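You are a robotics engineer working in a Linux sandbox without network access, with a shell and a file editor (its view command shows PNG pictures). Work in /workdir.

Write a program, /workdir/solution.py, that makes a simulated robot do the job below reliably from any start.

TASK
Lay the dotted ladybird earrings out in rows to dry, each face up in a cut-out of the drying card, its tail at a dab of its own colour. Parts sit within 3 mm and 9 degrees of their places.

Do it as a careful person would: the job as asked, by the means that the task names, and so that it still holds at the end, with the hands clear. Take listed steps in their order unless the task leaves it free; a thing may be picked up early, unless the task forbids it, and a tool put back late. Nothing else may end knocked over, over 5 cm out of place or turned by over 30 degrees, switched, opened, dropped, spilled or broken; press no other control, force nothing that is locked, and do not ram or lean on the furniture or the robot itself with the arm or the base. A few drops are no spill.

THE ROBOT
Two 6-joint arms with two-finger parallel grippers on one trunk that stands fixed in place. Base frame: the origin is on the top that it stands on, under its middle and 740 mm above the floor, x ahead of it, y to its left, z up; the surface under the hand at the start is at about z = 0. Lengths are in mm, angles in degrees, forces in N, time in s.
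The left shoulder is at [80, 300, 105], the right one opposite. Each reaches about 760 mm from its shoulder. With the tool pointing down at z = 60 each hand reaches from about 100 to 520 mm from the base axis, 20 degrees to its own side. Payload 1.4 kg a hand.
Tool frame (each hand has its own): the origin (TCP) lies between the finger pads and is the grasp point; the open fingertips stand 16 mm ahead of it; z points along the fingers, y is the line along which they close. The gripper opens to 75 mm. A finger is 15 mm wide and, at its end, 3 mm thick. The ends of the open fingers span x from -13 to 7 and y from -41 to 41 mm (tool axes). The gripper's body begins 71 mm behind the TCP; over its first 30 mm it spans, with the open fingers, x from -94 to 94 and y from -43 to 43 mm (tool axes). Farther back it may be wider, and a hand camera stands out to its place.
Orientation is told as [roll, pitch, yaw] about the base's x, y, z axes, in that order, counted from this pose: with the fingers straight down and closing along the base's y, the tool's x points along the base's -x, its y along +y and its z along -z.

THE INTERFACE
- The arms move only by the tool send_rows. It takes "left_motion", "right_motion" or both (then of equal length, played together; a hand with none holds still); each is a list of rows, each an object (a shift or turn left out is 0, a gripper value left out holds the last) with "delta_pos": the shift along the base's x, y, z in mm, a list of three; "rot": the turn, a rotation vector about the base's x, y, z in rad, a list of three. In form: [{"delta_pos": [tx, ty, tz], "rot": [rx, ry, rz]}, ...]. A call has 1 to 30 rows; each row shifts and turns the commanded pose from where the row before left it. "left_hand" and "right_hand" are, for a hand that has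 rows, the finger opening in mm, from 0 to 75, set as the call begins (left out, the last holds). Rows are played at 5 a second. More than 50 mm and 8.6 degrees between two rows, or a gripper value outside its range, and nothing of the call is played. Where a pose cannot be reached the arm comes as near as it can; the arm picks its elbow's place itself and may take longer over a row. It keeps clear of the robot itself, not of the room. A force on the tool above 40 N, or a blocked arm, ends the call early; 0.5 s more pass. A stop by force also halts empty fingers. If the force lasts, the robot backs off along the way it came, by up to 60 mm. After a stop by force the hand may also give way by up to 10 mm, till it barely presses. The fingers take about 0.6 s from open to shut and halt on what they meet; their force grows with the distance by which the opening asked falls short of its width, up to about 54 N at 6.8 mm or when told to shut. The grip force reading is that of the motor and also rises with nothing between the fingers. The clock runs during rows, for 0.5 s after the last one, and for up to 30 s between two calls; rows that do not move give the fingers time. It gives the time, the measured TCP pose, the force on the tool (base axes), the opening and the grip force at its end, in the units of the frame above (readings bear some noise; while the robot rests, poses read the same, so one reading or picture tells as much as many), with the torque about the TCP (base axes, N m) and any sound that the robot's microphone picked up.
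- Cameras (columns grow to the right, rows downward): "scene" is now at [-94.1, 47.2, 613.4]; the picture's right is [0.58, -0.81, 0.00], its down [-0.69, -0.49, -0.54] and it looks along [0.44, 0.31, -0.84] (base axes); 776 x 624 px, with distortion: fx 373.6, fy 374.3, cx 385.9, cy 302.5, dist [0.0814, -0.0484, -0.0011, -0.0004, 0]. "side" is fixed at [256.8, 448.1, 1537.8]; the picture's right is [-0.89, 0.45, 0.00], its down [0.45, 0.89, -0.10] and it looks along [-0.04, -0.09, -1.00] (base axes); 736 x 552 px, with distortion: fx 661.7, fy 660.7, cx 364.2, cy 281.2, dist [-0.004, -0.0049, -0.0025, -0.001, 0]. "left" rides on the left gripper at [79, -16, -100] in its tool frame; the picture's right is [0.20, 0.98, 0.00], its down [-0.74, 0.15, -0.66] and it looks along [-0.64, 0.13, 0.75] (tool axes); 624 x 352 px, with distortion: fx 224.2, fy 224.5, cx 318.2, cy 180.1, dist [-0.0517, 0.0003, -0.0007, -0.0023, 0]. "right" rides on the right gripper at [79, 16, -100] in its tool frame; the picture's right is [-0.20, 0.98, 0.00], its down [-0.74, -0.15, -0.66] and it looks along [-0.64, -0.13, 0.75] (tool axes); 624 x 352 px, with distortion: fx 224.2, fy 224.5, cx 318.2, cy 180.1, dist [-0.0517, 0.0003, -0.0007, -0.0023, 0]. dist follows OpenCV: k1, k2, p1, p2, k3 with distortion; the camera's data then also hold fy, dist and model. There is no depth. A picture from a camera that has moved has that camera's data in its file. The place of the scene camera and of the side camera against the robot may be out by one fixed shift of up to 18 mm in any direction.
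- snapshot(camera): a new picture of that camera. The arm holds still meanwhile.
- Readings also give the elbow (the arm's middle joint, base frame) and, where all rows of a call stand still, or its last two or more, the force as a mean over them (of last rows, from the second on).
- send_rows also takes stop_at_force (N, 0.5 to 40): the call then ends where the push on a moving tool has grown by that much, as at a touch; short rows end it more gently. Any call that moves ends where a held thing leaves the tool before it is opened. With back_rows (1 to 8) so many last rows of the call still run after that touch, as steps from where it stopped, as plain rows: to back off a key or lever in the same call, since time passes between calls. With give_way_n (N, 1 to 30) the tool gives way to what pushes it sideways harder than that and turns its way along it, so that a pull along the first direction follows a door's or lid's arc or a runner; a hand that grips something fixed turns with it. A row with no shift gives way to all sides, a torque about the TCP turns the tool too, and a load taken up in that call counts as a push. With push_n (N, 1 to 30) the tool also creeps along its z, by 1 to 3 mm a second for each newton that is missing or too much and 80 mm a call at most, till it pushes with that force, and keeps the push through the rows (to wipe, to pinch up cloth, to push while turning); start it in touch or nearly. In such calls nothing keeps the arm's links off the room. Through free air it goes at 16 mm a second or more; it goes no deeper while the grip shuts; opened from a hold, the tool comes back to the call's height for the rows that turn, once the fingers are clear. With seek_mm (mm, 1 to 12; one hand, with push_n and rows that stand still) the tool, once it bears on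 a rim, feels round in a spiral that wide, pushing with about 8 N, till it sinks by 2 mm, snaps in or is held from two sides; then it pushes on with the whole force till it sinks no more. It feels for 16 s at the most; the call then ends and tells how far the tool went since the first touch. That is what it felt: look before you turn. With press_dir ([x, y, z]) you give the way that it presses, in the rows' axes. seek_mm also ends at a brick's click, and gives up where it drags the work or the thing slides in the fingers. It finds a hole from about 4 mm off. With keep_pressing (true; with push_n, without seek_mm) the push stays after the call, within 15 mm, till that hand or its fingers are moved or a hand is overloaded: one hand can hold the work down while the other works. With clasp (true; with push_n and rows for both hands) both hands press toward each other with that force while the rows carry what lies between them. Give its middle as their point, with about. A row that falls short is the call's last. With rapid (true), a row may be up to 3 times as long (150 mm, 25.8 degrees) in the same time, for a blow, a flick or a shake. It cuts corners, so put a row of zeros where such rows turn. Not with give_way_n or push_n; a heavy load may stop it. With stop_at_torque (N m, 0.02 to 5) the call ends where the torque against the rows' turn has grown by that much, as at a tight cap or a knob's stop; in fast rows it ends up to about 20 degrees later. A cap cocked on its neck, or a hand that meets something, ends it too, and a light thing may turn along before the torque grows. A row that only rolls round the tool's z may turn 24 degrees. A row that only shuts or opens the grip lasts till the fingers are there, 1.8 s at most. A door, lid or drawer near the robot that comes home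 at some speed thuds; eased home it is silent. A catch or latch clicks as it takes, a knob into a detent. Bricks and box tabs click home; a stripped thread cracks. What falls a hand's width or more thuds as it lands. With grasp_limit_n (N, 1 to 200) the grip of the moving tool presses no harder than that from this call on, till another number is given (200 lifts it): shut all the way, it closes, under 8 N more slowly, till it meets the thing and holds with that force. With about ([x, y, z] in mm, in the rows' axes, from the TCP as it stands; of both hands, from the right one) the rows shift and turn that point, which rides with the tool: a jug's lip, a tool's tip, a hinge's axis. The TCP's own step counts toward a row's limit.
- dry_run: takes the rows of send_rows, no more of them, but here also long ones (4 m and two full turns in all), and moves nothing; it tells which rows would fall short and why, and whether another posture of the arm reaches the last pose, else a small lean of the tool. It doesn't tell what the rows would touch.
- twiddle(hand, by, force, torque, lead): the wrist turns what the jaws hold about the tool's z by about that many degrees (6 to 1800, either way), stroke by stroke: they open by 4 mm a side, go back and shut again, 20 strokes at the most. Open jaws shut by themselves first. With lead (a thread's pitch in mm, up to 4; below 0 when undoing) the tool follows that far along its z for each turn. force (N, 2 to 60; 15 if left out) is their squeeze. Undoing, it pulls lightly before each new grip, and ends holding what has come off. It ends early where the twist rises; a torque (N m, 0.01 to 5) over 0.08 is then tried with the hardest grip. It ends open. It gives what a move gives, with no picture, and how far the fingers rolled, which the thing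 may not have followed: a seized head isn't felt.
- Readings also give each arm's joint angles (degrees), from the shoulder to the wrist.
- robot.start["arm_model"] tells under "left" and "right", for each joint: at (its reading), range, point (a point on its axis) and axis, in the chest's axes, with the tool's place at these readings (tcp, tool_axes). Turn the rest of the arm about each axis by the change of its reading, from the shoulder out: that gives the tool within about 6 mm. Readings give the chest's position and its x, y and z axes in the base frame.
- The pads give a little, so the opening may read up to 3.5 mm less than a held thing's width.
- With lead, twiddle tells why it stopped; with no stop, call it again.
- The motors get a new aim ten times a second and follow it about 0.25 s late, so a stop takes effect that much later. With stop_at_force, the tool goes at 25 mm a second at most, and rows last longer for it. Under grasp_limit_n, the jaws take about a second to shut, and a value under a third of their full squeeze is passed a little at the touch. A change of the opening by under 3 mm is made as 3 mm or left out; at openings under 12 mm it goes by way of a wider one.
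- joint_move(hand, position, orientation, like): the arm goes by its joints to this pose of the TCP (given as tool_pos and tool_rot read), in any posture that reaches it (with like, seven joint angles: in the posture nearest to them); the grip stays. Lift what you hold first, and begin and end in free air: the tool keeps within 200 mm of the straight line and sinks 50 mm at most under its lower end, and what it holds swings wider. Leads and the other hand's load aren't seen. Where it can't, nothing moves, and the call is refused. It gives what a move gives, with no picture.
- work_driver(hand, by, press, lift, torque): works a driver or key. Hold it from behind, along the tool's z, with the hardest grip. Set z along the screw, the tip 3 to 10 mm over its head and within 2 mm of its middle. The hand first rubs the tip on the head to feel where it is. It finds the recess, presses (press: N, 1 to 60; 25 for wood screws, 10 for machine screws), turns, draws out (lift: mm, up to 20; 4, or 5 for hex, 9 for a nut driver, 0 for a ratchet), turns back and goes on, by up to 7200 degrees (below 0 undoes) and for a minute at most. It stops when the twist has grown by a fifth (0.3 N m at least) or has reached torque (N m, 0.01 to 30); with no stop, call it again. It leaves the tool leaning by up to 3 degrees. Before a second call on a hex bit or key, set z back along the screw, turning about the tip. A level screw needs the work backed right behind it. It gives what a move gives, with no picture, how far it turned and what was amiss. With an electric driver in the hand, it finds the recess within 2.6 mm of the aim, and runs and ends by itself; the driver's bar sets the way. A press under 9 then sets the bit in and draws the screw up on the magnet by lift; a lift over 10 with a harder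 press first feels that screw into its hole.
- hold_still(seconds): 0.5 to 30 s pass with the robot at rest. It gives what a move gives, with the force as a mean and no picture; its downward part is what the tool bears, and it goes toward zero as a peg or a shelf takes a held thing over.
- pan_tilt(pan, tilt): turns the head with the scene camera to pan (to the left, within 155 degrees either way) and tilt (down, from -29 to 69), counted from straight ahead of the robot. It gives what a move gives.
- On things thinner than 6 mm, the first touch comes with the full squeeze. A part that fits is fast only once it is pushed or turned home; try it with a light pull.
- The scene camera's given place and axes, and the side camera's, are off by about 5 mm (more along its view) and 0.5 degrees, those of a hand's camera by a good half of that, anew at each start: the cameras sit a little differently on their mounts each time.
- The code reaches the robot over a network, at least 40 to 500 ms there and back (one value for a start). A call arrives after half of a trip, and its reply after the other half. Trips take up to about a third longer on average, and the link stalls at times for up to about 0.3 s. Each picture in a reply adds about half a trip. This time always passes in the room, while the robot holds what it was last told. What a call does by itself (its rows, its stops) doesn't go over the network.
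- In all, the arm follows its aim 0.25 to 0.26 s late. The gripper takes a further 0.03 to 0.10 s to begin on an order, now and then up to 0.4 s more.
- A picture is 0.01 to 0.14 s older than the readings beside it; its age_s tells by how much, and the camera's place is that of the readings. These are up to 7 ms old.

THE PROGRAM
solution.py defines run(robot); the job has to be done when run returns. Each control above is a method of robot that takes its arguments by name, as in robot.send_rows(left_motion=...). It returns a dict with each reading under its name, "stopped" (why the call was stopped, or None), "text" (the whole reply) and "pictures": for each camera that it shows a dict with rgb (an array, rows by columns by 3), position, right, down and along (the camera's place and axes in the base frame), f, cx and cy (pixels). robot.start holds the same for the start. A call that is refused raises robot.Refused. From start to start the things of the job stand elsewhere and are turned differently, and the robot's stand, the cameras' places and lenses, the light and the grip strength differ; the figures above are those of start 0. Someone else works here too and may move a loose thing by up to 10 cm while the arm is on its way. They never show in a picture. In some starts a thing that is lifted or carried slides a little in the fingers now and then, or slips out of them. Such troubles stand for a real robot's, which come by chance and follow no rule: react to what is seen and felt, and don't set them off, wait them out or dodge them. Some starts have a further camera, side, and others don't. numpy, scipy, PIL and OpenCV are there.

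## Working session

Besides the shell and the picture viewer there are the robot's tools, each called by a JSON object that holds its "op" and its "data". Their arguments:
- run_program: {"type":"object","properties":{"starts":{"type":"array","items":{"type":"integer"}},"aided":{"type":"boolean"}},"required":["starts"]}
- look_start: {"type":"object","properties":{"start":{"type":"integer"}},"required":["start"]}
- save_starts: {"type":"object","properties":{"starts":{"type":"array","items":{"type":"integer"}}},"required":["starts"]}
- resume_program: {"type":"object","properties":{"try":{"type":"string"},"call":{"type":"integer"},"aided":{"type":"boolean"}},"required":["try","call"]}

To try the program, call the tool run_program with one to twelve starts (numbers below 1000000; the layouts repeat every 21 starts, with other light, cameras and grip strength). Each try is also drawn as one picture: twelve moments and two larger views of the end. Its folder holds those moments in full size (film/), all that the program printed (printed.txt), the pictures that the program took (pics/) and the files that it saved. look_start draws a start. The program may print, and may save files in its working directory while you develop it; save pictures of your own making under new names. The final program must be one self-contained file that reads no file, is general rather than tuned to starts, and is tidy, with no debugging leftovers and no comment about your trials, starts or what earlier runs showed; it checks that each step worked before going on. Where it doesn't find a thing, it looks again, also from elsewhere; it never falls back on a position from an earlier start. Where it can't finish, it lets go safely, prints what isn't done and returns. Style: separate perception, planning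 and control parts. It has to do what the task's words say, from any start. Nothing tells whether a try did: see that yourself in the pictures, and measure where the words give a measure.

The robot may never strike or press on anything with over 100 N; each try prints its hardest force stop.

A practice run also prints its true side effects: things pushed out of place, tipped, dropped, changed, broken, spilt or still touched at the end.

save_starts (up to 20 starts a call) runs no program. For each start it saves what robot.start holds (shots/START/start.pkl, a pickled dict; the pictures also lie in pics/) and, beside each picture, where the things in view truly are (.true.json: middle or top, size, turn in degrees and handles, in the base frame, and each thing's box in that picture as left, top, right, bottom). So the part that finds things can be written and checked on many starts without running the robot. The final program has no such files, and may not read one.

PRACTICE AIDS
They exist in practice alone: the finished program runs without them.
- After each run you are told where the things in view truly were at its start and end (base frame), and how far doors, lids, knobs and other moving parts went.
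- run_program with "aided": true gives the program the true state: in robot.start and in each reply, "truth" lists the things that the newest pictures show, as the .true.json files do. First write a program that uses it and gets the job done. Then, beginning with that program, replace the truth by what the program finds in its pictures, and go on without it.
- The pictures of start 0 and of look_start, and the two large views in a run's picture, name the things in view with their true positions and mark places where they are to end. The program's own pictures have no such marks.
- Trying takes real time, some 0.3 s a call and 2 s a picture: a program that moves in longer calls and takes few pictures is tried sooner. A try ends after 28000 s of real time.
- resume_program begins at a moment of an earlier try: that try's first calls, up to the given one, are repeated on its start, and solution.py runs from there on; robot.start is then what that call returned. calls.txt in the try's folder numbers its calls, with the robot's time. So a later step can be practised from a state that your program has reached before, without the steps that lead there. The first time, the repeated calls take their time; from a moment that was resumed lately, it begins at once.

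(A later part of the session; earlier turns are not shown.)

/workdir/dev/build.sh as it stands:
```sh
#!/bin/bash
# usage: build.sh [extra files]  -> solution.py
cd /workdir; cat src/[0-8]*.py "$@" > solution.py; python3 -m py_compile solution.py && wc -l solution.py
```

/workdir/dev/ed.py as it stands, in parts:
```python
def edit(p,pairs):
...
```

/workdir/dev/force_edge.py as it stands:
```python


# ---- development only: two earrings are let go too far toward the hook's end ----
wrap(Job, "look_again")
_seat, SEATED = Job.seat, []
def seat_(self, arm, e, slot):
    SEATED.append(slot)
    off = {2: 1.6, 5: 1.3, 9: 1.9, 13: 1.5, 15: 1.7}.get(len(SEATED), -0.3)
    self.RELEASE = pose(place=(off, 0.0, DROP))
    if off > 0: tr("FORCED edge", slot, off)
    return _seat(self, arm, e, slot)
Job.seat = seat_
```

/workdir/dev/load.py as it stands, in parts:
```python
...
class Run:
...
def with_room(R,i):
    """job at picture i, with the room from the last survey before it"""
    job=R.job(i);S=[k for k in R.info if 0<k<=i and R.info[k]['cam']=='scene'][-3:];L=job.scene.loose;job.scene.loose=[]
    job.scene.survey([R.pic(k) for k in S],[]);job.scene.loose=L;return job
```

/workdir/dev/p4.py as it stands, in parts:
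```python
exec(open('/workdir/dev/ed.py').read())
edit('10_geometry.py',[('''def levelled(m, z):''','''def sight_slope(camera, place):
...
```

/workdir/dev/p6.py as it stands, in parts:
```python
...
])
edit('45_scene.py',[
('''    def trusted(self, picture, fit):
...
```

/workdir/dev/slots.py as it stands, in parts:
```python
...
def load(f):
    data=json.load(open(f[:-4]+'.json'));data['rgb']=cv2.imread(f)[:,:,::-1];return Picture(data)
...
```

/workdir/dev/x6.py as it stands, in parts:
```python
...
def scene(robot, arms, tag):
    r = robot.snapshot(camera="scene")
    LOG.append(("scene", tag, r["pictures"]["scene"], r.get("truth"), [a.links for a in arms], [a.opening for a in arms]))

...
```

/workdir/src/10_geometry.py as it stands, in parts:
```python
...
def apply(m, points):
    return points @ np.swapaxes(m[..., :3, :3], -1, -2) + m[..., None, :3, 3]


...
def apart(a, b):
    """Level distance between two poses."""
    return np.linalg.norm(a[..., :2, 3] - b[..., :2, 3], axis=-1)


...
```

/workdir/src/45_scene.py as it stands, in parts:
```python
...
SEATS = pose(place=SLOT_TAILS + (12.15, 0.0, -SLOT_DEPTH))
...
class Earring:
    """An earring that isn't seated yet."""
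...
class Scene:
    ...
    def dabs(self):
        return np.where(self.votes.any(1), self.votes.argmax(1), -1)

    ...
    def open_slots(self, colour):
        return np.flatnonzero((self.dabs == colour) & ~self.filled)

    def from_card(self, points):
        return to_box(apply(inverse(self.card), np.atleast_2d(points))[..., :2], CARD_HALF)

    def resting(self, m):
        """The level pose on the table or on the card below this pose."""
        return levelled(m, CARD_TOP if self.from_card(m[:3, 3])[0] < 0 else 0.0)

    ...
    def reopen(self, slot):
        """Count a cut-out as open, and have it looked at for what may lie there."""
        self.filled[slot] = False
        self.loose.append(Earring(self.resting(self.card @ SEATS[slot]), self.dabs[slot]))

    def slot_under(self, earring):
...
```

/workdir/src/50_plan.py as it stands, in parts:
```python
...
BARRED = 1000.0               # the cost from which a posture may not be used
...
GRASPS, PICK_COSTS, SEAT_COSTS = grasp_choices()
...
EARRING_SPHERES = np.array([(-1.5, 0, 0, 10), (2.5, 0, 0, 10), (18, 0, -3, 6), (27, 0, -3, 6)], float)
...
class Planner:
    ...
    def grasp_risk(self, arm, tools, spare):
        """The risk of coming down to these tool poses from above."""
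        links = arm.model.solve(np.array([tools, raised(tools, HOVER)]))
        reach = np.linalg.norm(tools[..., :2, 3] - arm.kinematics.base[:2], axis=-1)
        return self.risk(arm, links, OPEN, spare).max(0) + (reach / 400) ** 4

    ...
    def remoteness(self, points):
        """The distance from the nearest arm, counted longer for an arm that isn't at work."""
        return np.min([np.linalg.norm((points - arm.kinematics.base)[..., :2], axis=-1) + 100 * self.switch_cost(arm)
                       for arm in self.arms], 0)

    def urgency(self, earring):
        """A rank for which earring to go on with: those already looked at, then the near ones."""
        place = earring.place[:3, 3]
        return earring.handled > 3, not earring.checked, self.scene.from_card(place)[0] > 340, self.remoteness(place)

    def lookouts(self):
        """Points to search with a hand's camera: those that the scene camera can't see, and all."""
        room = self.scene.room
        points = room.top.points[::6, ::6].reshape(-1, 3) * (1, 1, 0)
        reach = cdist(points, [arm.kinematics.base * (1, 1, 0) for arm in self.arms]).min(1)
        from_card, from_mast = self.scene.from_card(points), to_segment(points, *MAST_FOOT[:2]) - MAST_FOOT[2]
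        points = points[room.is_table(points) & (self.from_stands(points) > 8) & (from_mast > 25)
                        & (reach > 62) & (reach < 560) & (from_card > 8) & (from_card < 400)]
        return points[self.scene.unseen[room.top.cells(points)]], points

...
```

```bash
cd /workdir; dev/build.sh; for s in 194 199; do echo == $s; f=runs/040_start$s/trace.txt; for k in $(grep FORCED $f | awk '{print $(NF-1)}' | sort -un); do grep -E "FORCED edge $k |slot $k par| seat .* $k\$" $f | cut -c1-100; echo; done; done
```

```text
2250 solution.py
== 194
 121 p 31   204s   FORCED edge 1 1.6
 121 p 31   204s   seat left red(241 -187 0 -45°) h1 1
 136 p 37   222s    is_seated -> True slot 1 par 0.00 0.00 0.00 []
 801 p237  1216s   is_seated -> True slot 1 par 0.00 0.00 0.83 [[ 0.58 -0.15  0.83  0.67]]
 804 p238  1222s   is_seated -> True slot 1 par 0.63 0.35 0.63 [[-0.31 -0.11  0.52  0.64]]
 890 p261  1362s   is_seated -> True slot 1 par 0.72 0.35 0.63 [[-0.29 -0.11  0.53  0.62]]

 321 p 86   527s   FORCED edge 2 1.3
 321 p 86   527s   seat left yellow(264 253 0 33°) h1 2
 334 p 91   541s    is_seated -> True slot 2 par 0.00 0.00 0.89 [[ 0.59  0.1   0.89 -0.94]]
 807 p239  1225s   is_seated -> True slot 2 par 0.63 0.35 0.68 [[-0.3   0.1   0.57 -0.75]]
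 893 p262  1365s   is_seated -> True slot 2 par 0.72 0.36 0.68 [[-0.29  0.11  0.57 -0.68]]

 603 p175   941s   FORCED edge 4 1.5
 603 p175   941s   seat right green(386 -313 0 62°) h1 4
 633 p188   972s    is_seated -> True slot 4 par 0.00 0.00 1.08 [[ 0.42 -0.11  1.08  0.04]]
 810 p240  1228s   is_seated -> False slot 4 par 0.54 0.89 0.68 [[-0.31  0.09  0.38  0.03]]
 838 p248  1280s    is_seated -> False slot 4 par 0.54 0.89 0.68 [[-0.31  0.09  0.38  0.03]]
 873 p255  1337s   seat left green(119 140 0 -169°) h2 4
 887 p260  1356s    is_seated -> True slot 4 par 0.00 0.00 -0.21 [[ 0.59  0.1  -0.21 -0.81]]
 896 p263  1368s   is_seated -> True slot 4 par 0.63 0.31 -0.40 [[-0.3   0.1  -0.49 -0.61]]

 672 p200  1027s   FORCED edge 7 1.7
 672 p200  1027s   seat right white(401 -74 0 -6°) h1 7
 683 p204  1040s    is_seated -> False slot 7 par 0.00 0.00 1.21 [[-0.09  0.13  1.21 -0.03]]
 686 p205  1042s    is_seated -> False slot 7 par 0.00 0.00 1.21 [[-0.09  0.13  1.21 -0.03]]
 722 p212  1096s   seat right white(201 -141 0 1°) h3 7
 733 p216  1108s    is_seated -> True slot 7 par 0.00 0.00 -0.44 [[ 0.58 -0.12 -0.44  0.5 ]]
 817 p242  1243s   is_seated -> True slot 7 par 0.55 -0.49 -0.15 [[-0.19 -0.1  -0.05  0.77]]
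 899 p264  1372s   is_seated -> True slot 7 par 0.64 -0.46 -0.18 [[-0.19 -0.2  -0.14  0.82]]

 457 p133   707s   FORCED edge 8 1.9
 457 p133   707s   seat left green(217 317 0 146°) h1 8
 534 p154   833s   seat left green(295 410 0 38°) h1 8
 545 p158   847s    is_seated -> True slot 8 par 0.00 0.00 -1.25 [[ 0.78  0.1  -1.25 -0.38]]
 820 p243  1246s   is_seated -> True slot 8 par 0.77 0.36 -1.52 [[-0.3   0.11 -1.63 -0.18]]
 902 p265  1376s   is_seated -> True slot 8 par 0.88 0.35 -1.52 [[-0.29  0.1  -1.62 -0.17]]

== 199
 109 p 32   192s   FORCED edge 0 1.6
 109 p 32   192s   seat left red(250 213 0 -40°) h1 0
 120 p 36   209s    is_seated -> False slot 0 par 0.00 0.00 1.81 [[ 0.59  0.11  1.81 -0.64]]
 158 p 44   271s   seat left red(259 181 0 71°) h2 0
 275 p 81   451s    is_seated -> False slot 0 par 0.00 0.00 1.81 [[ 0.59  0.11  1.81 -0.64]]
 278 p 82   458s    is_seated -> False slot 0 par 0.00 0.00 1.81 [[ 0.59  0.11  1.81 -0.64]]
 281 p 83   461s    is_seated -> False slot 0 par 0.00 0.00 1.81 [[ 0.59  0.11  1.81 -0.64]]
 315 p 90   516s   seat left red(261 199 0 48°) h3 0
 329 p 95   540s    is_seated -> True slot 0 par 0.00 0.00 -0.65 [[-0.42 -0.01 -0.65  0.62]]
 760 p215  1240s   is_seated -> True slot 0 par 0.72 0.34 -0.50 [[ 0.59  0.08 -0.3   0.73]]
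1081 p315  1717s   is_seated -> True slot 0 par 0.83 0.23 -0.45 [[-0.41  0.17 -0.45  0.5 ]]
1159 p336  1844s   is_seated -> True slot 0 par 1.02 0.20 -0.46 [[ 0.6   0.08 -0.36  0.71]]

 430 p119   727s   FORCED edge 2 1.9
 430 p119   727s   seat left yellow(300 201 0 -105°) h4 2
 439 p122   742s    is_seated -> True slot 2 par 0.00 0.00 1.01 [[0.75 0.13 1.01 0.16]]
 764 p216  1250s   is_seated -> True slot 2 par 0.68 0.25 0.82 [[-0.22  0.1   0.76  0.28]]
1084 p316  1720s   is_seated -> True slot 2 par 0.79 0.23 0.83 [[-0.22  0.09  0.8   0.23]]
1163 p337  1854s   is_seated -> True slot 2 par 0.84 0.24 0.83 [[-0.22  0.1   0.76  0.25]]

 609 p169  1005s   FORCED edge 5 1.7
 609 p169  1005s   seat left green(275 696 0 -34°) h1 5
 618 p172  1020s    is_seated -> True slot 5 par 0.00 0.00 1.13 [[0.73 0.13 1.13 0.21]]
 767 p217  1253s   is_seated -> False slot 5 par 0.67 0.65 0.64 [[-0.2   0.01  0.5   0.31]]
 795 p225  1301s    is_seated -> False slot 5 par 0.67 0.65 0.64 [[-0.2   0.01  0.5   0.31]]
1066 p310  1695s   seat left green(200 200 0 144°) h6 5
1078 p314  1714s    is_seated -> True slot 5 par 0.00 0.00 -0.64 [[-0.15  0.01 -0.64  0.71]]
1087 p317  1723s   is_seated -> True slot 5 par 0.04 -0.01 -0.65 [[-0.2  -0.01 -0.65  0.79]]
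1091 p318  1733s   is_seated -> True slot 5 par 0.63 -0.05 -0.65 [[ 0.6   0.08 -0.67  0.64]]
1166 p338  1857s   is_seated -> True slot 5 par 0.68 -0.03 -0.66 [[-0.2   0.   -0.69  0.75]]

 555 p152   921s   FORCED edge 8 1.5
 555 p152   921s   seat left green(28 457 0 -156°) h1 8
 569 p157   941s    is_seated -> True slot 8 par 0.00 0.00 0.50 [[-0.42 -0.1   0.5   0.14]]
 774 p219  1265s   is_seated -> False slot 8 par 0.71 0.82 0.84 [[0.57 0.05 1.3  0.28]]
 830 p232  1362s   seat left green(199 197 0 -143°) h2 8
 920 p264  1486s   seat left green(198 200 0 168°) h4 8
 994 p290  1592s    is_seated -> False slot 8 par 0.71 0.82 0.84 [[0.57 0.05 1.3  0.28]]
 997 p291  1597s    is_seated -> False slot 8 par 0.71 0.82 0.84 [[0.57 0.05 1.3  0.28]]
1000 p292  1600s    is_seated -> False slot 8 par 0.71 0.82 0.84 [[0.57 0.05 1.3  0.28]]
1003 p293  1603s    is_seated -> False slot 8 par 0.71 0.82 0.84 [[0.57 0.05 1.3  0.28]]
1006 p294  1607s    is_seated -> False slot 8 par 0.71 0.82 0.84 [[0.57 0.05 1.3  0.28]]
1039 p301  1656s   seat left green(119 621 0 120°) h2 8
1052 p306  1673s    is_seated -> True slot 8 par 0.00 0.00 -0.79 [[ 0.61  0.13 -0.79  0.06]]
1098 p320  1751s   is_seated -> True slot 8 par 0.73 0.06 -0.83 [[-0.42  0.18 -0.85  0.04]]
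1172 p340  1864s   is_seated -> True slot 8 par 0.84 0.08 -0.84 [[-0.42  0.17 -0.9   0.03]]

 262 p 77   428s   FORCED edge 13 1.3
 262 p 77   428s   seat left red(368 225 0 -103°) h1 13
 271 p 80   443s    is_seated -> True slot 13 par 0.00 0.00 1.11 [[0.31 0.01 1.11 0.25]]
 789 p223  1295s   is_seated -> True slot 13 par 0.54 0.05 1.06 [[-0.44  0.13  1.   -0.21]]
1104 p322  1757s   is_seated -> False slot 13 par 0.64 0.19 1.03 [[-0.45 -0.08  0.86 -0.11]]
1110 p324  1767s    is_seated -> False slot 13 par 0.64 0.19 1.03 [[-0.45 -0.08  0.86 -0.11]]
1144 p331  1822s   seat left red(200 201 0 95°) h2 13
1156 p335  1840s    is_seated -> True slot 13 par 0.00 0.00 -0.45 [[ 0.61 -0.1  -0.45  0.05]]
1179 p342  1875s   is_seated -> True slot 13 par 0.05 -0.01 -0.45 [[ 0.59 -0.17 -0.47  0.08]]
1182 p343  1882s   is_seated -> True slot 13 par 0.88 0.03 -0.50 [[-0.45  0.13 -0.55 -0.17]]
```

```bash
cd /workdir; awk '$1>=772 && $1<=1066' runs/040_start199/trace.txt | grep -v "is_seated -> True\|settle\|look_round" | cut -c1-200; echo; awk '$1>=109 && $1<=290' runs/040_start199/trace.txt | grep -v "settle\|look_round" | cut -c1-160
```

```text
 774 p219  1265s   is_seated -> False slot 8 par 0.71 0.82 0.84 [[0.57 0.05 1.3  0.28]]
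 792 p224  1298s  lay_out 0
 792 p224  1298s  lay_out 1
 792 p224  1298s  lay_out 2
 792 p224  1298s   inspect green(265 363 10 0°) h0
 795 p225  1301s    is_seated -> False slot 5 par 0.67 0.65 0.64 [[-0.2   0.01  0.5   0.31]]
 795 p225  1301s    find_earring -> True green(266 363 10 1°)c h0 0.2s
 795 p225  1301s   transfer -> T[left g(-0,-10) cost 6.1 slot None spot (200 200 0 -144°)] 0.2s
 798 p226  1307s   find_earring -> True green(265 363 10 1°)c h0 0.2s
 798 p226  1307s   pick left green(265 363 10 1°) h1 (0 0 17 180°)
 807 p228  1320s   put_down left green(265 363 10 1°) h1 (200 200 0 -144°)
 815 p228  1338s   inspect green(200 199 0 -144°) h1
 818 p229  1340s    find_earring -> True green(199 197 0 -143°)c h1 0.2s
 818 p229  1340s   transfer -> T[left g(180,-0) cost 0.5 slot 8 spot False] 0.1s
 822 p230  1350s   find_earring -> True green(199 197 0 -143°)c h1 0.2s
 822 p230  1350s   pick left green(199 197 0 -143°) h2 (0 0 16 -0°)
 830 p232  1362s   seat left green(199 197 0 -143°) h2 8
 864 p248  1392s    ! seat Setback("the earring doesn't come to its cut-out")
 864 p248  1392s   empty_hand left green(199 197 0 -143°) h3
 886 p257  1427s    put_down left green(199 197 0 -143°) h3 (200 200 0 168°)
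 894 p257  1443s   survey
 904 p260  1459s    card (227 417 10 0°) dabs rryyggwwggwwrryy walls [777.5 880. ] loose 4 w245,-170 g200,199 g186,544 g186,542
 904 p260  1459s   inspect green(200 199 0 168°) h3
 909 p261  1472s    find_earring -> True green(198 200 0 169°)c h3 0.2s
 909 p261  1472s   transfer -> T[left g(180,10) cost 1.4 slot 8 spot False] 0.1s
 912 p262  1475s   find_earring -> True green(198 200 0 168°)c h3 0.2s
 912 p262  1475s   pick left green(198 200 0 168°) h4 (0 -0 17 -0°)
 920 p264  1486s   seat left green(198 200 0 168°) h4 8
 955 p280  1520s    ! seat Setback("the earring doesn't come to its cut-out")
 955 p280  1520s   empty_hand left green(198 200 0 168°) h5
 971 p286  1545s    put_down left green(198 200 0 168°) h5 (200 200 0 144°)
 979 p286  1562s   survey
 989 p289  1577s    card (227 417 10 0°) dabs rryyggwwggwwrryy walls [777.5 880. ] loose 5 w245,-170 g200,200 g186,544 g186,542 g186,543
 989 p289  1577s   inspect green(186 542 10 0°) h0
 994 p290  1592s    is_seated -> False slot 8 par 0.71 0.82 0.84 [[0.57 0.05 1.3  0.28]]
 994 p290  1592s    find_earring -> False green(186 542 10 0°) h0 0.3s
 997 p291  1597s    is_seated -> False slot 8 par 0.71 0.82 0.84 [[0.57 0.05 1.3  0.28]]
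 997 p291  1597s    find_earring -> False green(186 542 10 0°) h0 0.2s
 997 p291  1597s    scan [186. 542.  10.] []
 997 p291  1597s   inspect green(186 543 10 0°) h0
1000 p292  1600s    is_seated -> False slot 8 par 0.71 0.82 0.84 [[0.57 0.05 1.3  0.28]]
1000 p292  1600s    find_earring -> False green(186 543 10 0°) h0 0.2s
1003 p293  1603s    is_seated -> False slot 8 par 0.71 0.82 0.84 [[0.57 0.05 1.3  0.28]]
1003 p293  1603s    find_earring -> False green(186 543 10 0°) h0 0.2s
1003 p293  1603s    scan [186. 543.  10.] []
1003 p293  1603s   inspect green(186 544 10 0°) h0
1006 p294  1607s    is_seated -> False slot 8 par 0.71 0.82 0.84 [[0.57 0.05 1.3  0.28]]
1006 p294  1607s    find_earring -> True green(186 545 10 -2°)c h0 0.2s
1006 p294  1607s   transfer -> T[left g(-0,-0) cost 6.4 slot None spot (120 620 0 120°)] 0.2s
1009 p295  1611s   find_earring -> True green(185 545 10 -2°)c h0 0.2s
1009 p295  1611s   pick left green(185 545 10 -2°) h1 (0 0 16 180°)
1017 p297  1622s   put_down left green(185 545 10 -2°) h1 (120 620 0 120°)
1025 p297  1639s   inspect green(120 620 0 120°) h1
1028 p298  1642s    find_earring -> True green(120 621 0 120°)c h1 0.2s
1028 p298  1642s   transfer -> T[left g(-0,-0) cost 0.8 slot 8 spot False] 0.1s
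1031 p299  1644s   find_earring -> True green(119 621 0 120°)c h1 0.2s
1031 p299  1644s   pick left green(119 621 0 120°) h2 (0 0 16 180°)
1039 p301  1656s   seat left green(119 621 0 120°) h2 8
1052 p306  1673s   inspect green(200 200 0 145°) h5
1055 p307  1679s    find_earring -> True green(200 200 0 144°)c h5 0.2s
1055 p307  1679s   transfer -> T[left g(154,20) cost 8.8 slot 5 spot False] 0.1s
1058 p308  1683s   find_earring -> True green(200 200 0 144°)c h5 0.2s
1058 p308  1683s   pick left green(200 200 0 144°) h6 (-1 1 17 -26°)
1066 p310  1695s   seat left green(200 200 0 144°) h6 5

 109 p 32   192s   FORCED edge 0 1.6
 109 p 32   192s   seat left red(250 213 0 -40°) h1 0
 120 p 36   209s    is_seated -> False slot 0 par 0.00 0.00 1.81 [[ 0.59  0.11  1.81 -0.64]]
 120 p 36   209s   inspect red(245 108 0 0°) h0
 124 p 37   217s    find_earring -> True red(241 105 0 154°)c h0 0.2s
 124 p 37   217s   transfer -> T[left g(180,-0) cost 6.0 slot None spot (260 180 0 72°)] 0.2s
 127 p 38   221s   find_earring -> True red(241 105 0 154°)c h0 0.2s
 127 p 38   221s   pick left red(241 105 0 154°) h1 (0 0 16 -0°)
 135 p 40   232s   put_down left red(241 105 0 154°) h1 (260 180 0 72°)
 143 p 40   248s   inspect red(259 181 0 72°) h1
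 146 p 41   251s    find_earring -> True red(260 181 0 72°)c h1 0.2s
 146 p 41   251s   transfer -> T[left g(-0,-0) cost 0.8 slot 0 spot False] 0.1s
 150 p 42   259s   find_earring -> True red(259 181 0 71°)c h1 0.2s
 150 p 42   259s   pick left red(259 181 0 71°) h2 (0 0 16 180°)
 158 p 44   271s   seat left red(259 181 0 71°) h2 0
 193 p 60   304s    ! seat Setback("the earring doesn't come to its cut-out")
 193 p 60   304s   empty_hand left red(259 181 0 71°) h3
 202 p 63   319s    put_down left red(259 181 0 71°) h3 (260 180 0 -48°)
 210 p 63   339s   survey
 220 p 66   357s    card (228 417 10 0°) dabs rryyggwwggwwrryy walls [777.5 882.5] loose 17 w388,678 w180,185 g352,92 g132,192 w275,615 r261,181 g275,698 r335,1
 220 p 66   357s   inspect red(261 181 0 -48°) h3
 225 p 67   370s    find_earring -> True red(260 180 0 -49°)c h3 0.2s
 225 p 67   370s   transfer -> T[left g(-13,-0) cost 1.2 slot 12 spot False] 0.1s
 228 p 68   374s   find_earring -> True red(261 180 0 -48°)c h3 0.2s
 228 p 68   374s   pick left red(261 180 0 -48°) h4 (0 0 16 167°)
 237 p 70   387s   seat left red(261 180 0 -48°) h4 12
 246 p 73   402s    is_seated -> True slot 12 par 0.00 0.00 -0.85 [[ 0.6  -0.   -0.85  0.06]]
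 246 p 73   402s   inspect red(335 168 0 0°) h0
 249 p 74   409s    find_earring -> True red(368 224 0 -104°)c h0 0.3s
 249 p 74   409s   transfer -> T[left g(-26,20) cost 12.1 slot 13 spot False] 0.2s
 252 p 75   414s   find_earring -> True red(368 225 0 -103°)c h0 0.2s
 252 p 75   414s   pick left red(368 225 0 -103°) h1 (1 -1 17 154°)
 262 p 77   428s   FORCED edge 13 1.3
 262 p 77   428s   seat left red(368 225 0 -103°) h1 13
 271 p 80   443s    is_seated -> True slot 13 par 0.00 0.00 1.11 [[0.31 0.01 1.11 0.25]]
 271 p 80   443s   inspect red(264 544 10 0°) h0
 275 p 81   451s    is_seated -> False slot 0 par 0.00 0.00 1.81 [[ 0.59  0.11  1.81 -0.64]]
 275 p 81   451s    find_earring -> False red(264 544 10 0°) h0 0.5s
 278 p 82   458s    is_seated -> False slot 0 par 0.00 0.00 1.81 [[ 0.59  0.11  1.81 -0.64]]
 278 p 82   458s    find_earring -> False red(264 544 10 0°) h0 0.3s
 278 p 82   458s    scan [264. 544.  10.] []
 278 p 82   458s   inspect red(267 543 10 -1°) h1
 281 p 83   461s    is_seated -> False slot 0 par 0.00 0.00 1.81 [[ 0.59  0.11  1.81 -0.64]]
 281 p 83   461s    find_earring -> True red(265 545 10 -3°)c h1 0.2s
 281 p 83   461s   transfer -> T[left g(167,-0) cost 11.9 slot None spot (260 200 0 48°)] 0.2s
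 284 p 84   464s   find_earring -> True red(266 544 10 -3°)c h1 0.2s
 284 p 84   464s   pick left red(266 544 10 -3°) h2 (0 0 16 -13°)
```

```bash
cd /workdir; sed -n 1,288p src/50_plan.py
```

```text
# ======================================================================================
# Planning
# ======================================================================================

WIDE_OPEN, OPEN = 75.0, 30.0
HOVER, DROP = 36.0, SLOT_DEPTH + 2.0
HOME, UPRIGHT, PARK = rad(np.array([(0, -20, 110, 82, 0, 0), (0, -36, 88, 10, 0, 0), (0, -50, 58, 10, 0, 0)]))
LOOP = np.array([23.5, 0.0, 0.0])
BARRED = 1000.0               # the cost from which a posture may not be used


def grasp_pose(turn, pitch):
    """The tool in an earring's frame, with the lowest part of the fingertips beside the body's middle."""
    turn, pitch = np.broadcast_arrays(turn, pitch)
    axes = axis_turn(2, turn) @ axis_turn(1, pitch) @ TOOL_DOWN
    along = -4.5 * np.clip(pitch / rad(15), -1, 1)
    anchor = TIP + along[..., None] * (1, 0, 0)
    height = (6.2 - np.abs(along)) * np.abs(np.sin(pitch))
    return pose(axes, height[..., None] * (0, 0, 1) - (axes @ anchor[..., None])[..., 0])


def grasp_choices():
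    """All grasps of the body, what each costs to pick with, and what more to seat with.

    Midway between across and lengthwise, the oval body would be squeezed out of the fingers.
    """
    end, skew, pitch = (grid.ravel() for grid in np.meshgrid(
        (0, 180), (0, 13, -13, 26, -26, 39, -39, 66, -66, 78, -78, 90), (0, 10, -10, 20, -20, 29, -29, 33, -38, -45)))
    askew = np.minimum((skew / 22) ** 2, 3.5 + ((90 - np.abs(skew)) / 22) ** 2)
    picking = askew + (pitch / 20) ** 2 + np.sqrt(askew) * np.abs(pitch) / 27 + 0.7 * np.maximum(-30 - pitch, 0)
    seating = (skew / 16) ** 2 + (np.minimum(pitch, 0) / 13) ** 2 + (np.maximum(pitch, 0) / 30) ** 2
    seating[(np.abs(skew) > 45) | (pitch < -30)] = np.inf
    return grasp_pose(rad(end + skew), rad(pitch)), picking, seating


def loop_choices():
    """All ways to stand the shut fingertips in the hook's loop, what each costs, and where it puts the wrist."""
    turn, pitch, lean = (grid.ravel() for grid in np.meshgrid(
        np.arange(0, 360, 15), (0, 10, 20, 29, 33), (0, 10, -10, 20, -20, 30, -30)))
    axes = pose(axis_turn(2, rad(turn)) @ axis_turn(1, rad(pitch)) @ axis_turn(0, rad(lean)) @ TOOL_DOWN)
    ends = apply(axes, TIP + np.mgrid[-6.2:6:25j, -3:3:13j, 0:1].reshape(3, -1).T)
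    below_wire = ends[..., 2:] < ends[..., 2:].min(1, keepdims=True) + 2 * HOOK_HEIGHT
    least, most = np.where(below_wire, ends, np.inf).min(1), np.where(below_wire, ends, -np.inf).max(1)
    grips = pose(place=LOOP - np.c_[(least + most)[:, :2] / 2, least[:, 2]]) @ axes
    length, width, _ = (most - least).T
    costs = (lean / 14) ** 2 + (np.maximum(width - 6, 0) / 0.7) ** 2 + (np.maximum(length - 7, 0) / 3) ** 2
    usable = costs < 7
    return grips[usable], costs[usable], apply(grips[usable], -WRIST_TO_TCP[None])[:, 0] - LOOP


GRASPS, PICK_COSTS, SEAT_COSTS = grasp_choices()
LOOP_GRIPS, LOOP_COSTS, LOOP_WRISTS = loop_choices()
EARRING_SPHERES = np.array([(-1.5, 0, 0, 10), (2.5, 0, 0, 10), (18, 0, -3, 6), (27, 0, -3, 6)], float)


def nearness(clearance, least, ample, scale):
    """A cost that starts below the ample clearance and bars what is below the least."""
    return (np.maximum(ample - clearance, 0) / scale) ** 2 + BARRED * (clearance < least)


def evenly(kinematics, path):
    """A dense path thinned out to one posture a row, slower toward its ends."""
    tools = kinematics.tool(path)
    steps = pose_step(inverse(tools[:-1]) @ tools[1:])
    rows = np.max([np.linalg.norm(steps[:, :3], axis=1) / 34, np.linalg.norm(steps[:, 3:], axis=1) / rad(6.5),
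                   np.abs(np.diff(path, axis=0)).max(1) / rad(6.5)], 0)
    along = np.r_[0, np.cumsum(rows + 1e-6)]
    inner = np.linspace(0, along[-1], int(along[-1]) + 2)
    stops = np.r_[0.4 * inner[1], inner[1:-1], along[-1] - 0.4 * inner[1], along[-1]]
    return np.stack([np.interp(stops, along, joint) for joint in path.T], -1)


@dataclass
class Transfer:
    """One move of an earring: into a cut-out, or to a spot on the table where it is easier to take."""
    arm: object
    grasp: np.ndarray
    cost: float
    slot: int = None
    spot: np.ndarray = None
    dragged: bool = False     # whether it is drawn along by its hook instead of being lifted


class Planner:
    """Chooses postures and paths that keep clear of the robot, the room and the work."""

    RELAY_COST, DRAG_COST, SWITCH_COST = 4.0, 7.0, 3.0
    VIEW_SHIFTS = np.array([(x, y, 0.0) for x, ys in ((0, (0, 60, -60, 110, -110)), (45, (0, 70, -70)), (-70, (0,)))
                            for y in ys])
    VIA_LEAST = np.r_[-np.pi, 130, HOVER + CARD_TOP, rad([135, -35, -110])]
    VIA_MOST = np.r_[np.pi, 470, 220, rad([215, 35, 110])]
    VIA_SPREAD = np.r_[rad(14), 60, 35, rad([14, 12, 35])]

    def __init__(self, scene, arms):
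        self.scene, self.arms = scene, arms
        self.rng = np.random.default_rng(0)
        self.failures = []

    def avoid(self, arm, links, cost=12):
        """Note a posture at which something went wrong."""
        if np.isfinite(links).all():
            self.failures.append((arm, links, cost))

    @staticmethod
    def bulk(arm, joints, opening):
        """Centres and radii of the spheres that fill hand, wrist and forearm, in that order."""
        _, fore, wrist, tool = arm.kinematics.frames(joints)
        parts = ((tool, hand_spheres(opening, arm.model.mount[:3, 3])), (wrist, WRIST_SPHERES), (fore, FORE_SPHERES))
        return (np.concatenate([apply(frame, spheres[:, :3]) for frame, spheres in parts], -2),
                np.concatenate([spheres[:, 3] for _, spheres in parts]))

    def robot_clearance(self, arm, links, opening):
        """How near the arm comes to itself, the stands, the mast and the other, parked arm.

        Round the postures that dry runs have refused, it is taken to come that much nearer.
        """
        asked, links = len(links), np.vstack([links, *arm.refused])
        centres, radii = self.bulk(arm, links, opening)
        count = len(radii) - len(FORE_SPHERES) - 2
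        hand = apply(inverse(arm.kinematics.frames(links)[0]), centres[:, :count])
        own = np.minimum(to_segment(hand, *UPPER_ARM[:2]) - UPPER_ARM[2],
                         np.linalg.norm(hand, axis=-1) - SHOULDER_RADIUS) - radii[:count]
        other = next(each for each in self.arms if each is not arm).kinematics
        capsules = [MAST, MAST_FOOT, *arm_capsules(other, PARK)[:4]]
        for foot in (each.kinematics.base * (1, 1, 0) for each in self.arms):
            capsules += [(foot + STAND[0], foot + STAND[1], STAND[2]), (foot + (0, 0, 104), foot + (0, 0, 106), 57.0)]
        gaps = np.min([to_segment(centres, a, b) - radius for a, b, radius in capsules], 0) - radii
        clearance, overrated = np.split(np.minimum(own.min(-1), gaps.min(-1)), [asked])
        likeness = np.exp(-(cdist(links[:asked], links[asked:]) / rad(14)) ** 2)
        return clearance - (likeness * (overrated + 8)).max(1, initial=0)

    def work_clearance(self, centres, radii, spare):
        """How near the hand comes to the card, the earrings but the spare one, and the table."""
        bottoms = centres[..., 2] - radii
        clearance = bottoms[:, FINGERTIP_SPHERES:].min(-1) - 4
        poses, spheres = np.nonzero(bottoms < 26)
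        points = centres[poses, spheres]
        gaps = to_box(apply(inverse(self.scene.card), points) + (0, 0, 20), np.r_[CARD_HALF, 20])
        gaps[(spheres < FINGERTIP_SPHERES) & (gaps > -2.5 + radii[spheres]) & (points[:, 2] > CARD_TOP)] = np.inf
        lumps = apply(self.scene.others(spare), EARRING_SPHERES[:, :3])
        for lump, radius in zip(np.moveaxis(lumps, 1, 0), EARRING_SPHERES[:, 3]):
            gaps = np.minimum(gaps, cdist(points, lump).min(-1, initial=np.inf) - radius)
        np.minimum.at(clearance, poses, gaps - radii[spheres])
        return clearance

    def mistrust(self, arm, links):
        """A cost for how like these postures are to those at which something went wrong."""
        return sum(cost * np.exp(-((links - failed) ** 2).sum(-1) / rad(14) ** 2)
                   for failed_arm, failed, cost in self.failures if failed_arm is arm)

    def risk(self, arm, links, opening=OPEN, spare=None, most_mistrust=np.inf):
        """A cost for how near these postures come to the joints' ends, to obstacles and to past failures."""
        slack = arm.kinematics.slack(links)
        risks, usable = np.full(slack.shape, np.inf), slack > rad(1.5)
        links = links[usable]
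        centres, radii = self.bulk(arm, arm.model.true_joints(links), opening)
        centres = apply(arm.model.stand, centres)
        doubt = 0.0 if arm.calibrated else 25.0
        room = self.scene.room
        risks[usable] = (nearness(np.degrees(slack[usable]), 4, 10, 3)
                         + nearness(self.robot_clearance(arm, links, opening), -2, 22, 6)
                         + nearness((room.wall_clearance(centres) - radii).min(-1) - doubt, 2, 35, 7)
                         + nearness((room.clearance(centres) - radii).min(-1) - doubt, -25, 30, 9)
                         + nearness(self.work_clearance(centres, radii, spare), -np.inf, 5, 1.5)
                         + np.minimum(self.mistrust(arm, links), most_mistrust))
        return risks

    def grasp_risk(self, arm, tools, spare):
        """The risk of coming down to these tool poses from above."""
        links = arm.model.solve(np.array([tools, raised(tools, HOVER)]))
        reach = np.linalg.norm(tools[..., :2, 3] - arm.kinematics.base[:2], axis=-1)
        return self.risk(arm, links, OPEN, spare).max(0) + (reach / 400) ** 4

    def switch_cost(self, arm):
        return self.SWITCH_COST * (arm.parked + (not arm.calibrated))

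    def pick_costs(self, earring, places):
        """For each arm, the cost of each grasp of the earring if it lay at these places."""
        return np.array([self.grasp_risk(arm, places[..., None, :, :] @ GRASPS, earring) + PICK_COSTS
                         + self.switch_cost(arm) for arm in self.arms])

    def transfer(self, earring):
        """The best next transfer that takes this earring toward a cut-out of its colour, or None."""
        picks = self.pick_costs(earring, earring.place)
        on_table = earring.place[2, 3] == 0
        drag_cost = self.DRAG_COST * (1 + earring.handled / 3)
        if on_table and picks.min() > drag_cost:
            drag = self.drag(earring, drag_cost)
            if drag.cost < min(picks.min(), BARRED):
                return drag
        slots = self.scene.open_slots(earring.colour)
        seats = raised(self.scene.card @ SEATS[slots], DROP)[:, None] @ GRASPS
        puts = [self.grasp_risk(arm, seats, earring) + SEAT_COSTS for arm in self.arms]
        options = []
        if on_table:
            for arm, pick, put in zip(self.arms, picks, puts):
                slot, grasp = np.unravel_index(np.argmin(pick + put), put.shape)
                options.append(Transfer(arm, GRASPS[grasp], (pick + put)[slot, grasp], slot=slots[slot]))
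        relay_cost = self.RELAY_COST * (1 + earring.handled)
        if all(option.cost > picks.min() + np.min(puts) + relay_cost for option in options):
            options += self.relays(earring, picks, [put.min(0) + PICK_COSTS for put in puts], relay_cost)
        return min((option for option in options if option.cost < BARRED), key=lambda o: o.cost, default=None)

    def drag(self, earring, drag_cost):
        """The best way to draw the earring along with the shut fingertips in its hook, counting the next pick.

        The wrist has to lead, or the fingertips would dig into the table.
        """
        ways = axis_turn(2, rad([-40, -20, 0, 20, 40]))[:, :, 0]
        spots = earring.place @ pose(place=40 * ways)
        cramped = self.elbow_room(apply(spots, EARRING_SPHERES[:, :3]), earring).min(1) < 6
        onward = self.pick_costs(earring, spots).min((0, 2)) + BARRED * cramped + (ways[:, 1] / 0.6) ** 2
        trailing = ways @ LOOP_WRISTS.T < 15
        options = []
        for arm in self.arms:
            first = self.grasp_risk(arm, earring.place @ LOOP_GRIPS, earring)
            best = np.argsort(first + LOOP_COSTS + BARRED * trailing.all(0))[:40]
            risks = np.maximum(first[best], self.grasp_risk(arm, spots[:, None] @ LOOP_GRIPS[best], earring))
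            total = risks + LOOP_COSTS[best] + onward[:, None] + BARRED * trailing[:, best]
            spot, grip = np.unravel_index(total.argmin(), total.shape)
            cost = total[spot, grip] + drag_cost + self.switch_cost(arm)
            options.append(Transfer(arm, LOOP_GRIPS[best[grip]], cost, spot=spots[spot], dragged=True))
        return min(options, key=lambda option: option.cost)

    def relays(self, earring, picks, puts, relay_cost):
        """For each arm, the best way to lay the earring where it can be taken for its cut-out."""
        spots = self.free_spots(earring, 40)
        carry = (apart(spots, earring.place) + apart(spots, self.scene.card)) / 400

        def costs(arm, grasp_costs):
            best = np.argsort(grasp_costs)[:4]
            best = best[grasp_costs[best] < BARRED]
            table = np.full((len(spots), len(GRASPS)), np.inf)
            table[:, best] = self.grasp_risk(arm, spots[:, None] @ GRASPS[best], earring) + grasp_costs[best]
            return table

        onward = [costs(arm, put).min(1) for arm, put in zip(self.arms, puts)]
        options = []
        for arm, pick in zip(self.arms, picks):
            rest = np.min([cost + self.SWITCH_COST * (other is not arm) for other, cost in zip(self.arms, onward)], 0)
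            total = costs(arm, pick) + (rest + carry + relay_cost)[:, None]
            if total.size:
                spot, grasp = np.unravel_index(total.argmin(), total.shape)
                options.append(Transfer(arm, GRASPS[grasp], total[spot, grasp], spot=spots[spot]))
        return options

    def from_stands(self, points):
        return np.min([to_box((points - arm.kinematics.base)[..., :2], PLATE_HALF) for arm in self.arms], 0)

    def elbow_room(self, points, earring):
        """How much bare table there is round these points, this earring aside."""
        room = self.scene.room
        others = np.linalg.norm(points[..., None, :] - self.scene.others(earring)[:, :3, 3], axis=-1)
        return np.min([self.scene.from_card(points), room.clearance(points) - 15, room.wall_clearance(points) - 40,
                       others.min(-1, initial=np.inf) - 15, self.from_stands(points)], 0)

    def free_spots(self, earring, count):
        """Poses on roomy parts of the table, spread out from near the earring, in all turns."""
        points = np.mgrid[120:500:20, -700:700:20, 0:1].reshape(3, -1).T.astype(float)
        points = points[~self.scene.unseen[self.scene.room.top.cells(points)]]
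        room = self.elbow_room(points, earring)
        points = points[room > min(50, np.percentile(room, 97))]
        ends = np.array([earring.place[:3, 3], self.scene.card[:3, 3]])
        chosen = []
        for point in points[np.argsort(cdist(points, ends) @ (1.0, 0.7))]:
            if len(chosen) < count and all(np.linalg.norm(point - other) > 50 for other in chosen):
                chosen.append(point)
        x, y, _ = np.array(chosen).T[..., None]
        return flat_pose(x, y, rad(np.arange(0, 360, 24))).reshape(-1, 4, 4)

    def resting_spot(self, arm, earring, held):
        """The best place nearby to put a held earring down."""
        spots = self.free_spots(earring, 25)
        costs = self.grasp_risk(arm, spots @ inverse(held), earring) + apart(spots, arm.tool) / 100
        return spots[costs.argmin()]

    def in_sight(self, arm, cameras, points):
        """Which of the points the arm's camera has well in view from these poses."""
        seen = apply(inverse(cameras), points)
        clear = (np.abs(seen[..., :2]) < seen[..., 2:] * (1.15, 0.62)).all(-1)
        clear[clear] = ~hand_cover(arm.model.mount, OPEN, 3.0)(seen[clear])
        lines = points + np.multiply.outer(np.linspace(0.05, 1, 10), cameras[..., None, :3, 3] - points)
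        for base in (each.kinematics.base for each in self.arms):
            clear &= to_segment(lines, base * (1, 1, 0), base).min(0) > SHOULDER_RADIUS + 6
        return clear
```

```bash
cd /workdir; python3 - <<'E'
exec(open('/workdir/dev/ed.py').read())
edit('45_scene.py',[('''        self.loose.append(Earring(self.resting(self.card @ SEATS[slot]), self.dabs[slot]))
''','''        place = self.resting(self.card @ SEATS[slot])
        if np.all(apart(self.others(), place) > 12):
            self.loose.append(Earring(place, self.dabs[slot]))
''')])
edit('50_plan.py',[('''        puts = [self.grasp_risk(arm, seats, earring) + SEAT_COSTS for arm in self.arms]
''','''        seat_costs = SEAT_COSTS + BARRED * self.occupied(slots, earring)[:, None]
        puts = [self.grasp_risk(arm, seats, earring) + seat_costs for arm in self.arms]
'''),
('''    def transfer(self, earring):''','''    def occupied(self, slots, earring):
        """Which of these cut-outs have another earring than this one lying in or across them."""
        others = self.scene.others(earring)
        lumps = apply(others[others[:, 2, 3] > 0], EARRING_SPHERES[:, :3]).reshape(-1, 3)
        places = apply(self.scene.card @ SEATS[slots], EARRING_SPHERES[:, :3])
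        return (np.linalg.norm(places[..., None, :] - lumps, axis=-1) < 16).any((1, 2))

    def transfer(self, earring):'''),
(('    def urgency(self, earring):','    def lookouts('),'''    def urgency(self, earring):
        """A rank for which earring to go on with: those on the card, those already looked at, then the near ones."""
        place = earring.place[:3, 3]
        return (earring.handled > 3, place[2] == 0, not earring.checked,
                self.scene.from_card(place)[0] > 340, self.remoteness(place))

''')])
E
grep -n "def apart" -A5 src/10_geometry.py; grep -n "def apply" -A6 src/10_geometry.py; grep -n "def levelled" -A5 src/10_geometry.py
cat > dev/z199.py <<'E'
exec(open('/workdir/dev/load.py').read())
R=Run('040_start199')
for i in (5,20,38,41,225,229):
    job=with_room(R,i); sc=job.scene
    for e in sc.loose:
        if i in (41,229) and e.colour==(0 if i==41 else 2):
            sl=sc.open_slots(e.colour); t=job.planner.transfer(e)
            print(i,e.place[:3,3],sl,job.planner.occupied(sl,e),job.planner.urgency(e),t and (t.slot,round(t.cost,1)))
    if i<40: print(i,[job.planner.occupied(sc.open_slots(e.colour),e).any() for e in sc.loose].count(True))
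sc.loose=[];sc.filled[:]=False;sc.reopen(3);sc.reopen(3);sc.reopen(4);print(len(sc.loose))
E
python3 dev/z199.py; dev/build.sh; python3 dev/lint.py; awk 'length>120' solution.py | wc -l; dev/build.sh dev/trace.py dev/force_edge.py
```

```text
63:def apart(a, b):
64-    """Level distance between two poses."""
65-    return np.linalg.norm(a[..., :2, 3] - b[..., :2, 3], axis=-1)
66-
67-
68-def sight_slope(camera, place):
47:def apply(m, points):
48-    return points @ np.swapaxes(m[..., :3, :3], -1, -2) + m[..., None, :3, 3]
49-
50-
51-def raised(m, height):
52-    return pose(place=(0.0, 0.0, height)) @ m
53-
74:def levelled(m, z):
75-    return flat_pose(m[0, 3], m[1, 3], yaw_of(m), z)
76-
77-
78-def to_segment(points, a, b):
79-    way = b - a
5 0
20 0
38 2
41 [258.76 180.85   0.  ] [ 0 12 13] [ True False False] (False, np.True_, True, np.False_, np.float64(231.73460798834165)) (np.int64(12), np.float64(1.3))
41 [335.  167.5   0. ] [ 0 12 13] [ True False False] (False, np.True_, True, np.False_, np.float64(305.2560400712818)) (None, np.float64(10.9))
41 [266.64 543.41  10.3 ] [ 0 12 13] [False False False] (False, np.False_, True, np.False_, np.float64(319.29713396804505)) (None, np.float64(11.4))
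229 [200.19 199.48   0.  ] [5 8] [False  True] (False, np.True_, True, np.False_, np.float64(172.50356647988392)) (np.int64(5), np.float64(1.1))
229 [185.86 543.54  10.3 ] [5 8] [False False] (False, np.False_, True, np.False_, np.float64(274.140875306855)) (None, np.float64(6.1))
2
2261 solution.py
unused run 2253
[('route', 42), ('pick', 31)]
no doc ['EarringFit', '__init__', '__init__', '__init__', 'hidden', '__init__', 'hidden', '__init__', '__init__', '__init__', 'park', 'carry_out', 'judge', 'aim']
['    def reopen(self, slot):', '            self.scene.reopen(slot)', '                scene.reopen(other)']
0
2381 solution.py
```

{"op": "run_program", "data": {"starts": [199,197], "aided": true}}

```text
start 199: the program ran to its end; ended at 1222 s after 777 calls; force stops 0; side effects: none; picture: runs/041_start199/film.png
truly, at the start (base frame, mm): drying card middle [225.0, 410.0, 6.0], turned -90.0 degrees; red ladybird earring middle [254.0, 199.0, 5.0], turned -130.0 degrees; red ladybird earring middle [74.0, 87.0, 5.0], turned 156.0 degrees; yellow ladybird earring middle [215.0, 756.0, 5.0], turned -22.0 degrees; yellow ladybird earring middle [88.0, 620.0, 5.0], turned -106.0 degrees; green ladybird earring middle [129.0, 173.0, 5.0], turned -162.0 degrees; green ladybird earring middle [283.0, 682.0, 5.0], turned -124.0 degrees; white ladybird earring middle [361.0, 294.0, 5.0], turned 4.0 degrees; white ladybird earring middle [389.0, 656.0, 5.0], turned -158.0 degrees; green ladybird earring middle [356.0, 84.0, 5.0], turned -71.0 degrees; green ladybird earring middle [15.0, 446.0, 5.0], turned 113.0 degrees; white ladybird earring middle [176.0, 188.0, 5.0], turned -12.0 degrees; white ladybird earring middle [281.0,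 610.0, 5.0], turned -58.0 degrees; red ladybird earring middle [227.0, 103.0, 5.0], turned 63.0 degrees; red ladybird earring middle [326.0, 144.0, 5.0], turned 166.0 degrees; yellow ladybird earring middle [357.0, 544.0, 5.0], turned 21.0 degrees
truly, at the end (base frame, mm): drying card middle [225.0, 410.0, 6.0], turned -90.0 degrees; red ladybird earring middle [274.0, 536.0, 13.0], turned -90.0 degrees; red ladybird earring middle [274.0, 500.0, 13.0], turned -92.0 degrees; yellow ladybird earring middle [195.0, 320.0, 13.0], turned -89.0 degrees; yellow ladybird earring middle [274.0, 428.0, 13.0], turned -90.0 degrees; green ladybird earring middle [194.0, 536.0, 13.0], turned -90.0 degrees; green ladybird earring middle [274.0, 356.0, 13.0], turned -90.0 degrees; white ladybird earring middle [195.0, 464.0, 13.0], turned -90.0 degrees; white ladybird earring middle [273.0, 320.0, 13.0], turned -90.0 degrees; green ladybird earring middle [272.0, 392.0, 13.0], turned -92.0 degrees; green ladybird earring middle [195.0, 501.0, 13.0], turned -90.0 degrees; white ladybird earring middle [195.0, 428.0, 13.0], turned -90.0 degrees; white ladybird earring middle [273.0, 284.0, 13.0], turned -90.0 degrees; red ladybird earring middle [195.0, 391.0, 13.0], turned -91.0 degrees; red ladybird earring middle [194.0, 356.0, 13.0], turned -90.0 degrees; yellow ladybird earring middle [272.0, 464.0, 13.0], turned -91.0 degrees
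All earrings lie in their cut-outs.
calls 777 pics 222 real 842 s cpu 52 {'pick': 23, 'drag': 2, 'seat': 18, 'put_down': 5, 'empty_hand': 0, 'search': 0, 'calibrate': 1}

start 197: the program ran to its end; ended at 1607 s after 1105 calls; force stops 0; side effects: none; picture: runs/041_start197/film.png
truly, at the start (base frame, mm): drying card middle [251.0, -1.0, 6.0], turned 172.0 degrees; red ladybird earring middle [275.0, -183.0, 5.0], turned 101.0 degrees; red ladybird earring middle [234.0, -327.0, 5.0], turned 20.0 degrees; yellow ladybird earring middle [351.0, 230.0, 5.0], turned -166.0 degrees; yellow ladybird earring middle [43.0, 172.0, 5.0], turned 176.0 degrees; green ladybird earring middle [148.0, -153.0, 5.0], turned 45.0 degrees; green ladybird earring middle [200.0, 208.0, 5.0], turned -133.0 degrees; white ladybird earring middle [428.0, -190.0, 5.0], turned -120.0 degrees; white ladybird earring middle [267.0, 350.0, 5.0], turned -132.0 degrees; green ladybird earring middle [397.0, -397.0, 5.0], turned -20.0 degrees; green ladybird earring middle [126.0, 184.0, 5.0], turned -104.0 degrees; white ladybird earring middle [319.0, -373.0, 5.0], turned 126.0 degrees; white ladybird earring middle [343.0, 166.0, 5.0], turned -9.0 degrees; red ladybird earring middle [345.0, -302.0, 5.0], turned 66.0 degrees; red ladybird earring middle [359.0, -158.0, 5.0], turned 150.0 degrees; yellow ladybird earring middle [389.0, 146.0, 5.0], turned -159.0 degrees
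truly, at the end (base frame, mm): drying card middle [251.0, -1.0, 6.0], turned 172.0 degrees; red ladybird earring middle [201.0, 36.0, 13.0], turned 172.0 degrees; red ladybird earring middle [332.0, -63.0, 13.0], turned 171.0 degrees; yellow ladybird earring middle [166.0, 42.0, 13.0], turned 172.0 degrees; yellow ladybird earring middle [297.0, -57.0, 13.0], turned 172.0 degrees; green ladybird earring middle [344.0, 15.0, 13.0], turned 172.0 degrees; green ladybird earring middle [226.0, -46.0, 13.0], turned 173.0 degrees; white ladybird earring middle [153.0, -34.0, 13.0], turned 171.0 degrees; white ladybird earring middle [273.0, 25.0, 13.0], turned 172.0 degrees; green ladybird earring middle [380.0, 10.0, 13.0], turned 171.0 degrees; green ladybird earring middle [190.0, -41.0, 13.0], turned 170.0 degrees; white ladybird earring middle [119.0, -31.0, 13.0], turned 172.0 degrees; white ladybird earring middle [308.0, 20.0, 13.0], turned 171.0 degrees; red ladybird earring middle [368.0, -68.0, 13.0], turned 171.0 degrees; red ladybird earring middle [238.0, 31.0, 13.0], turned 172.0 degrees; yellow ladybird earring middle [261.0, -52.0, 13.0], turned 171.0 degrees
All earrings lie in their cut-outs.
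calls 1105 pics 343 real 1118 s cpu 90 {'pick': 28, 'drag': 1, 'seat': 21, 'put_down': 7, 'empty_hand': 1, 'search': 1, 'calibrate': 2}
```

```bash
cd /workdir; dev/build.sh; md5sum solution.py; for s in 199 197; do echo == $s; f=runs/041_start$s/trace.txt; grep -E "FORCED|is_seated -> False| ! |REPLY|SOUND" $f | cut -c1-130; done
```

```text
2261 solution.py
3821c7421c946ac3aaeb4422c8f0396c  solution.py
== 199
 105 p 31   186s   FORCED edge 0 1.6
 209 p 60   351s   FORCED edge 3 1.3
 361 p101   589s   FORCED edge 9 1.9
 375 p106   608s    is_seated -> False slot 9 par 0.00 0.00 1.81 [[0.2  0.19 1.81 0.8 ]]
 378 p107   611s    is_seated -> False slot 9 par 0.00 0.00 1.81 [[0.2  0.19 1.81 0.8 ]]
 498 p141   798s   FORCED edge 5 1.5
 550 p158   877s   FORCED edge 10 1.7
 688 p199  1086s   is_seated -> False slot 10 par 0.47 0.85 0.75 [[0.59 0.06 1.26 0.29]]
 701 p203  1106s    is_seated -> False slot 10 par 0.47 0.85 0.75 [[0.59 0.06 1.26 0.29]]
== 197
 166 p 48   287s   FORCED edge 1 1.6
 191 p 59   310s    is_seated -> False slot 1 par 0.00 0.00 1.60 [[-0.6  0.1  1.6  0.5]]
 194 p 60   313s    is_seated -> False slot 1 par 0.00 0.00 1.60 [[-0.6  0.1  1.6  0.5]]
 318 p102   476s   FORCED edge 0 1.3
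 507 p159   750s   REPLY dry_run left hand would fall short: row 17 (row 17: the arm would meet the robot's body; short by 4.0 mm 
 508 p159   750s   REPLY dry_run left hand would fall short: row 14 (row 14: the arm would meet the robot's body; short by 6.0 mm 
 534 p164   801s   FORCED edge 2 1.9
 557 p174   825s    is_seated -> False slot 2 par 0.00 0.00 2.10 [[0.52 0.22 2.1  0.48]]
 560 p175   828s    is_seated -> False slot 2 par 0.00 0.00 2.10 [[0.52 0.22 2.1  0.48]]
 694 p216  1018s   FORCED edge 9 1.5
 776 p247  1124s   FORCED edge 7 1.7
 787 p251  1138s    is_seated -> False slot 7 par 0.00 0.00 2.02 [[-0.29  0.09  2.02  0.39]]
 790 p252  1141s    is_seated -> False slot 7 par 0.00 0.00 2.02 [[-0.29  0.09  2.02  0.39]]
 938 p297  1353s   is_seated -> False slot 0 par 0.72 1.43 1.58 [[0.6  0.07 2.43 0.66]]
 951 p301  1377s   is_seated -> False slot 9 par 0.82 1.27 1.88 [[ 0.56 -0.01  2.59  0.22]]
 969 p306  1409s    is_seated -> False slot 0 par 0.72 1.43 1.58 [[0.6  0.07 2.43 0.66]]
1020 p319  1482s    is_seated -> False slot 9 par 0.82 1.27 1.88 [[ 0.56 -0.01  2.59  0.22]]
```

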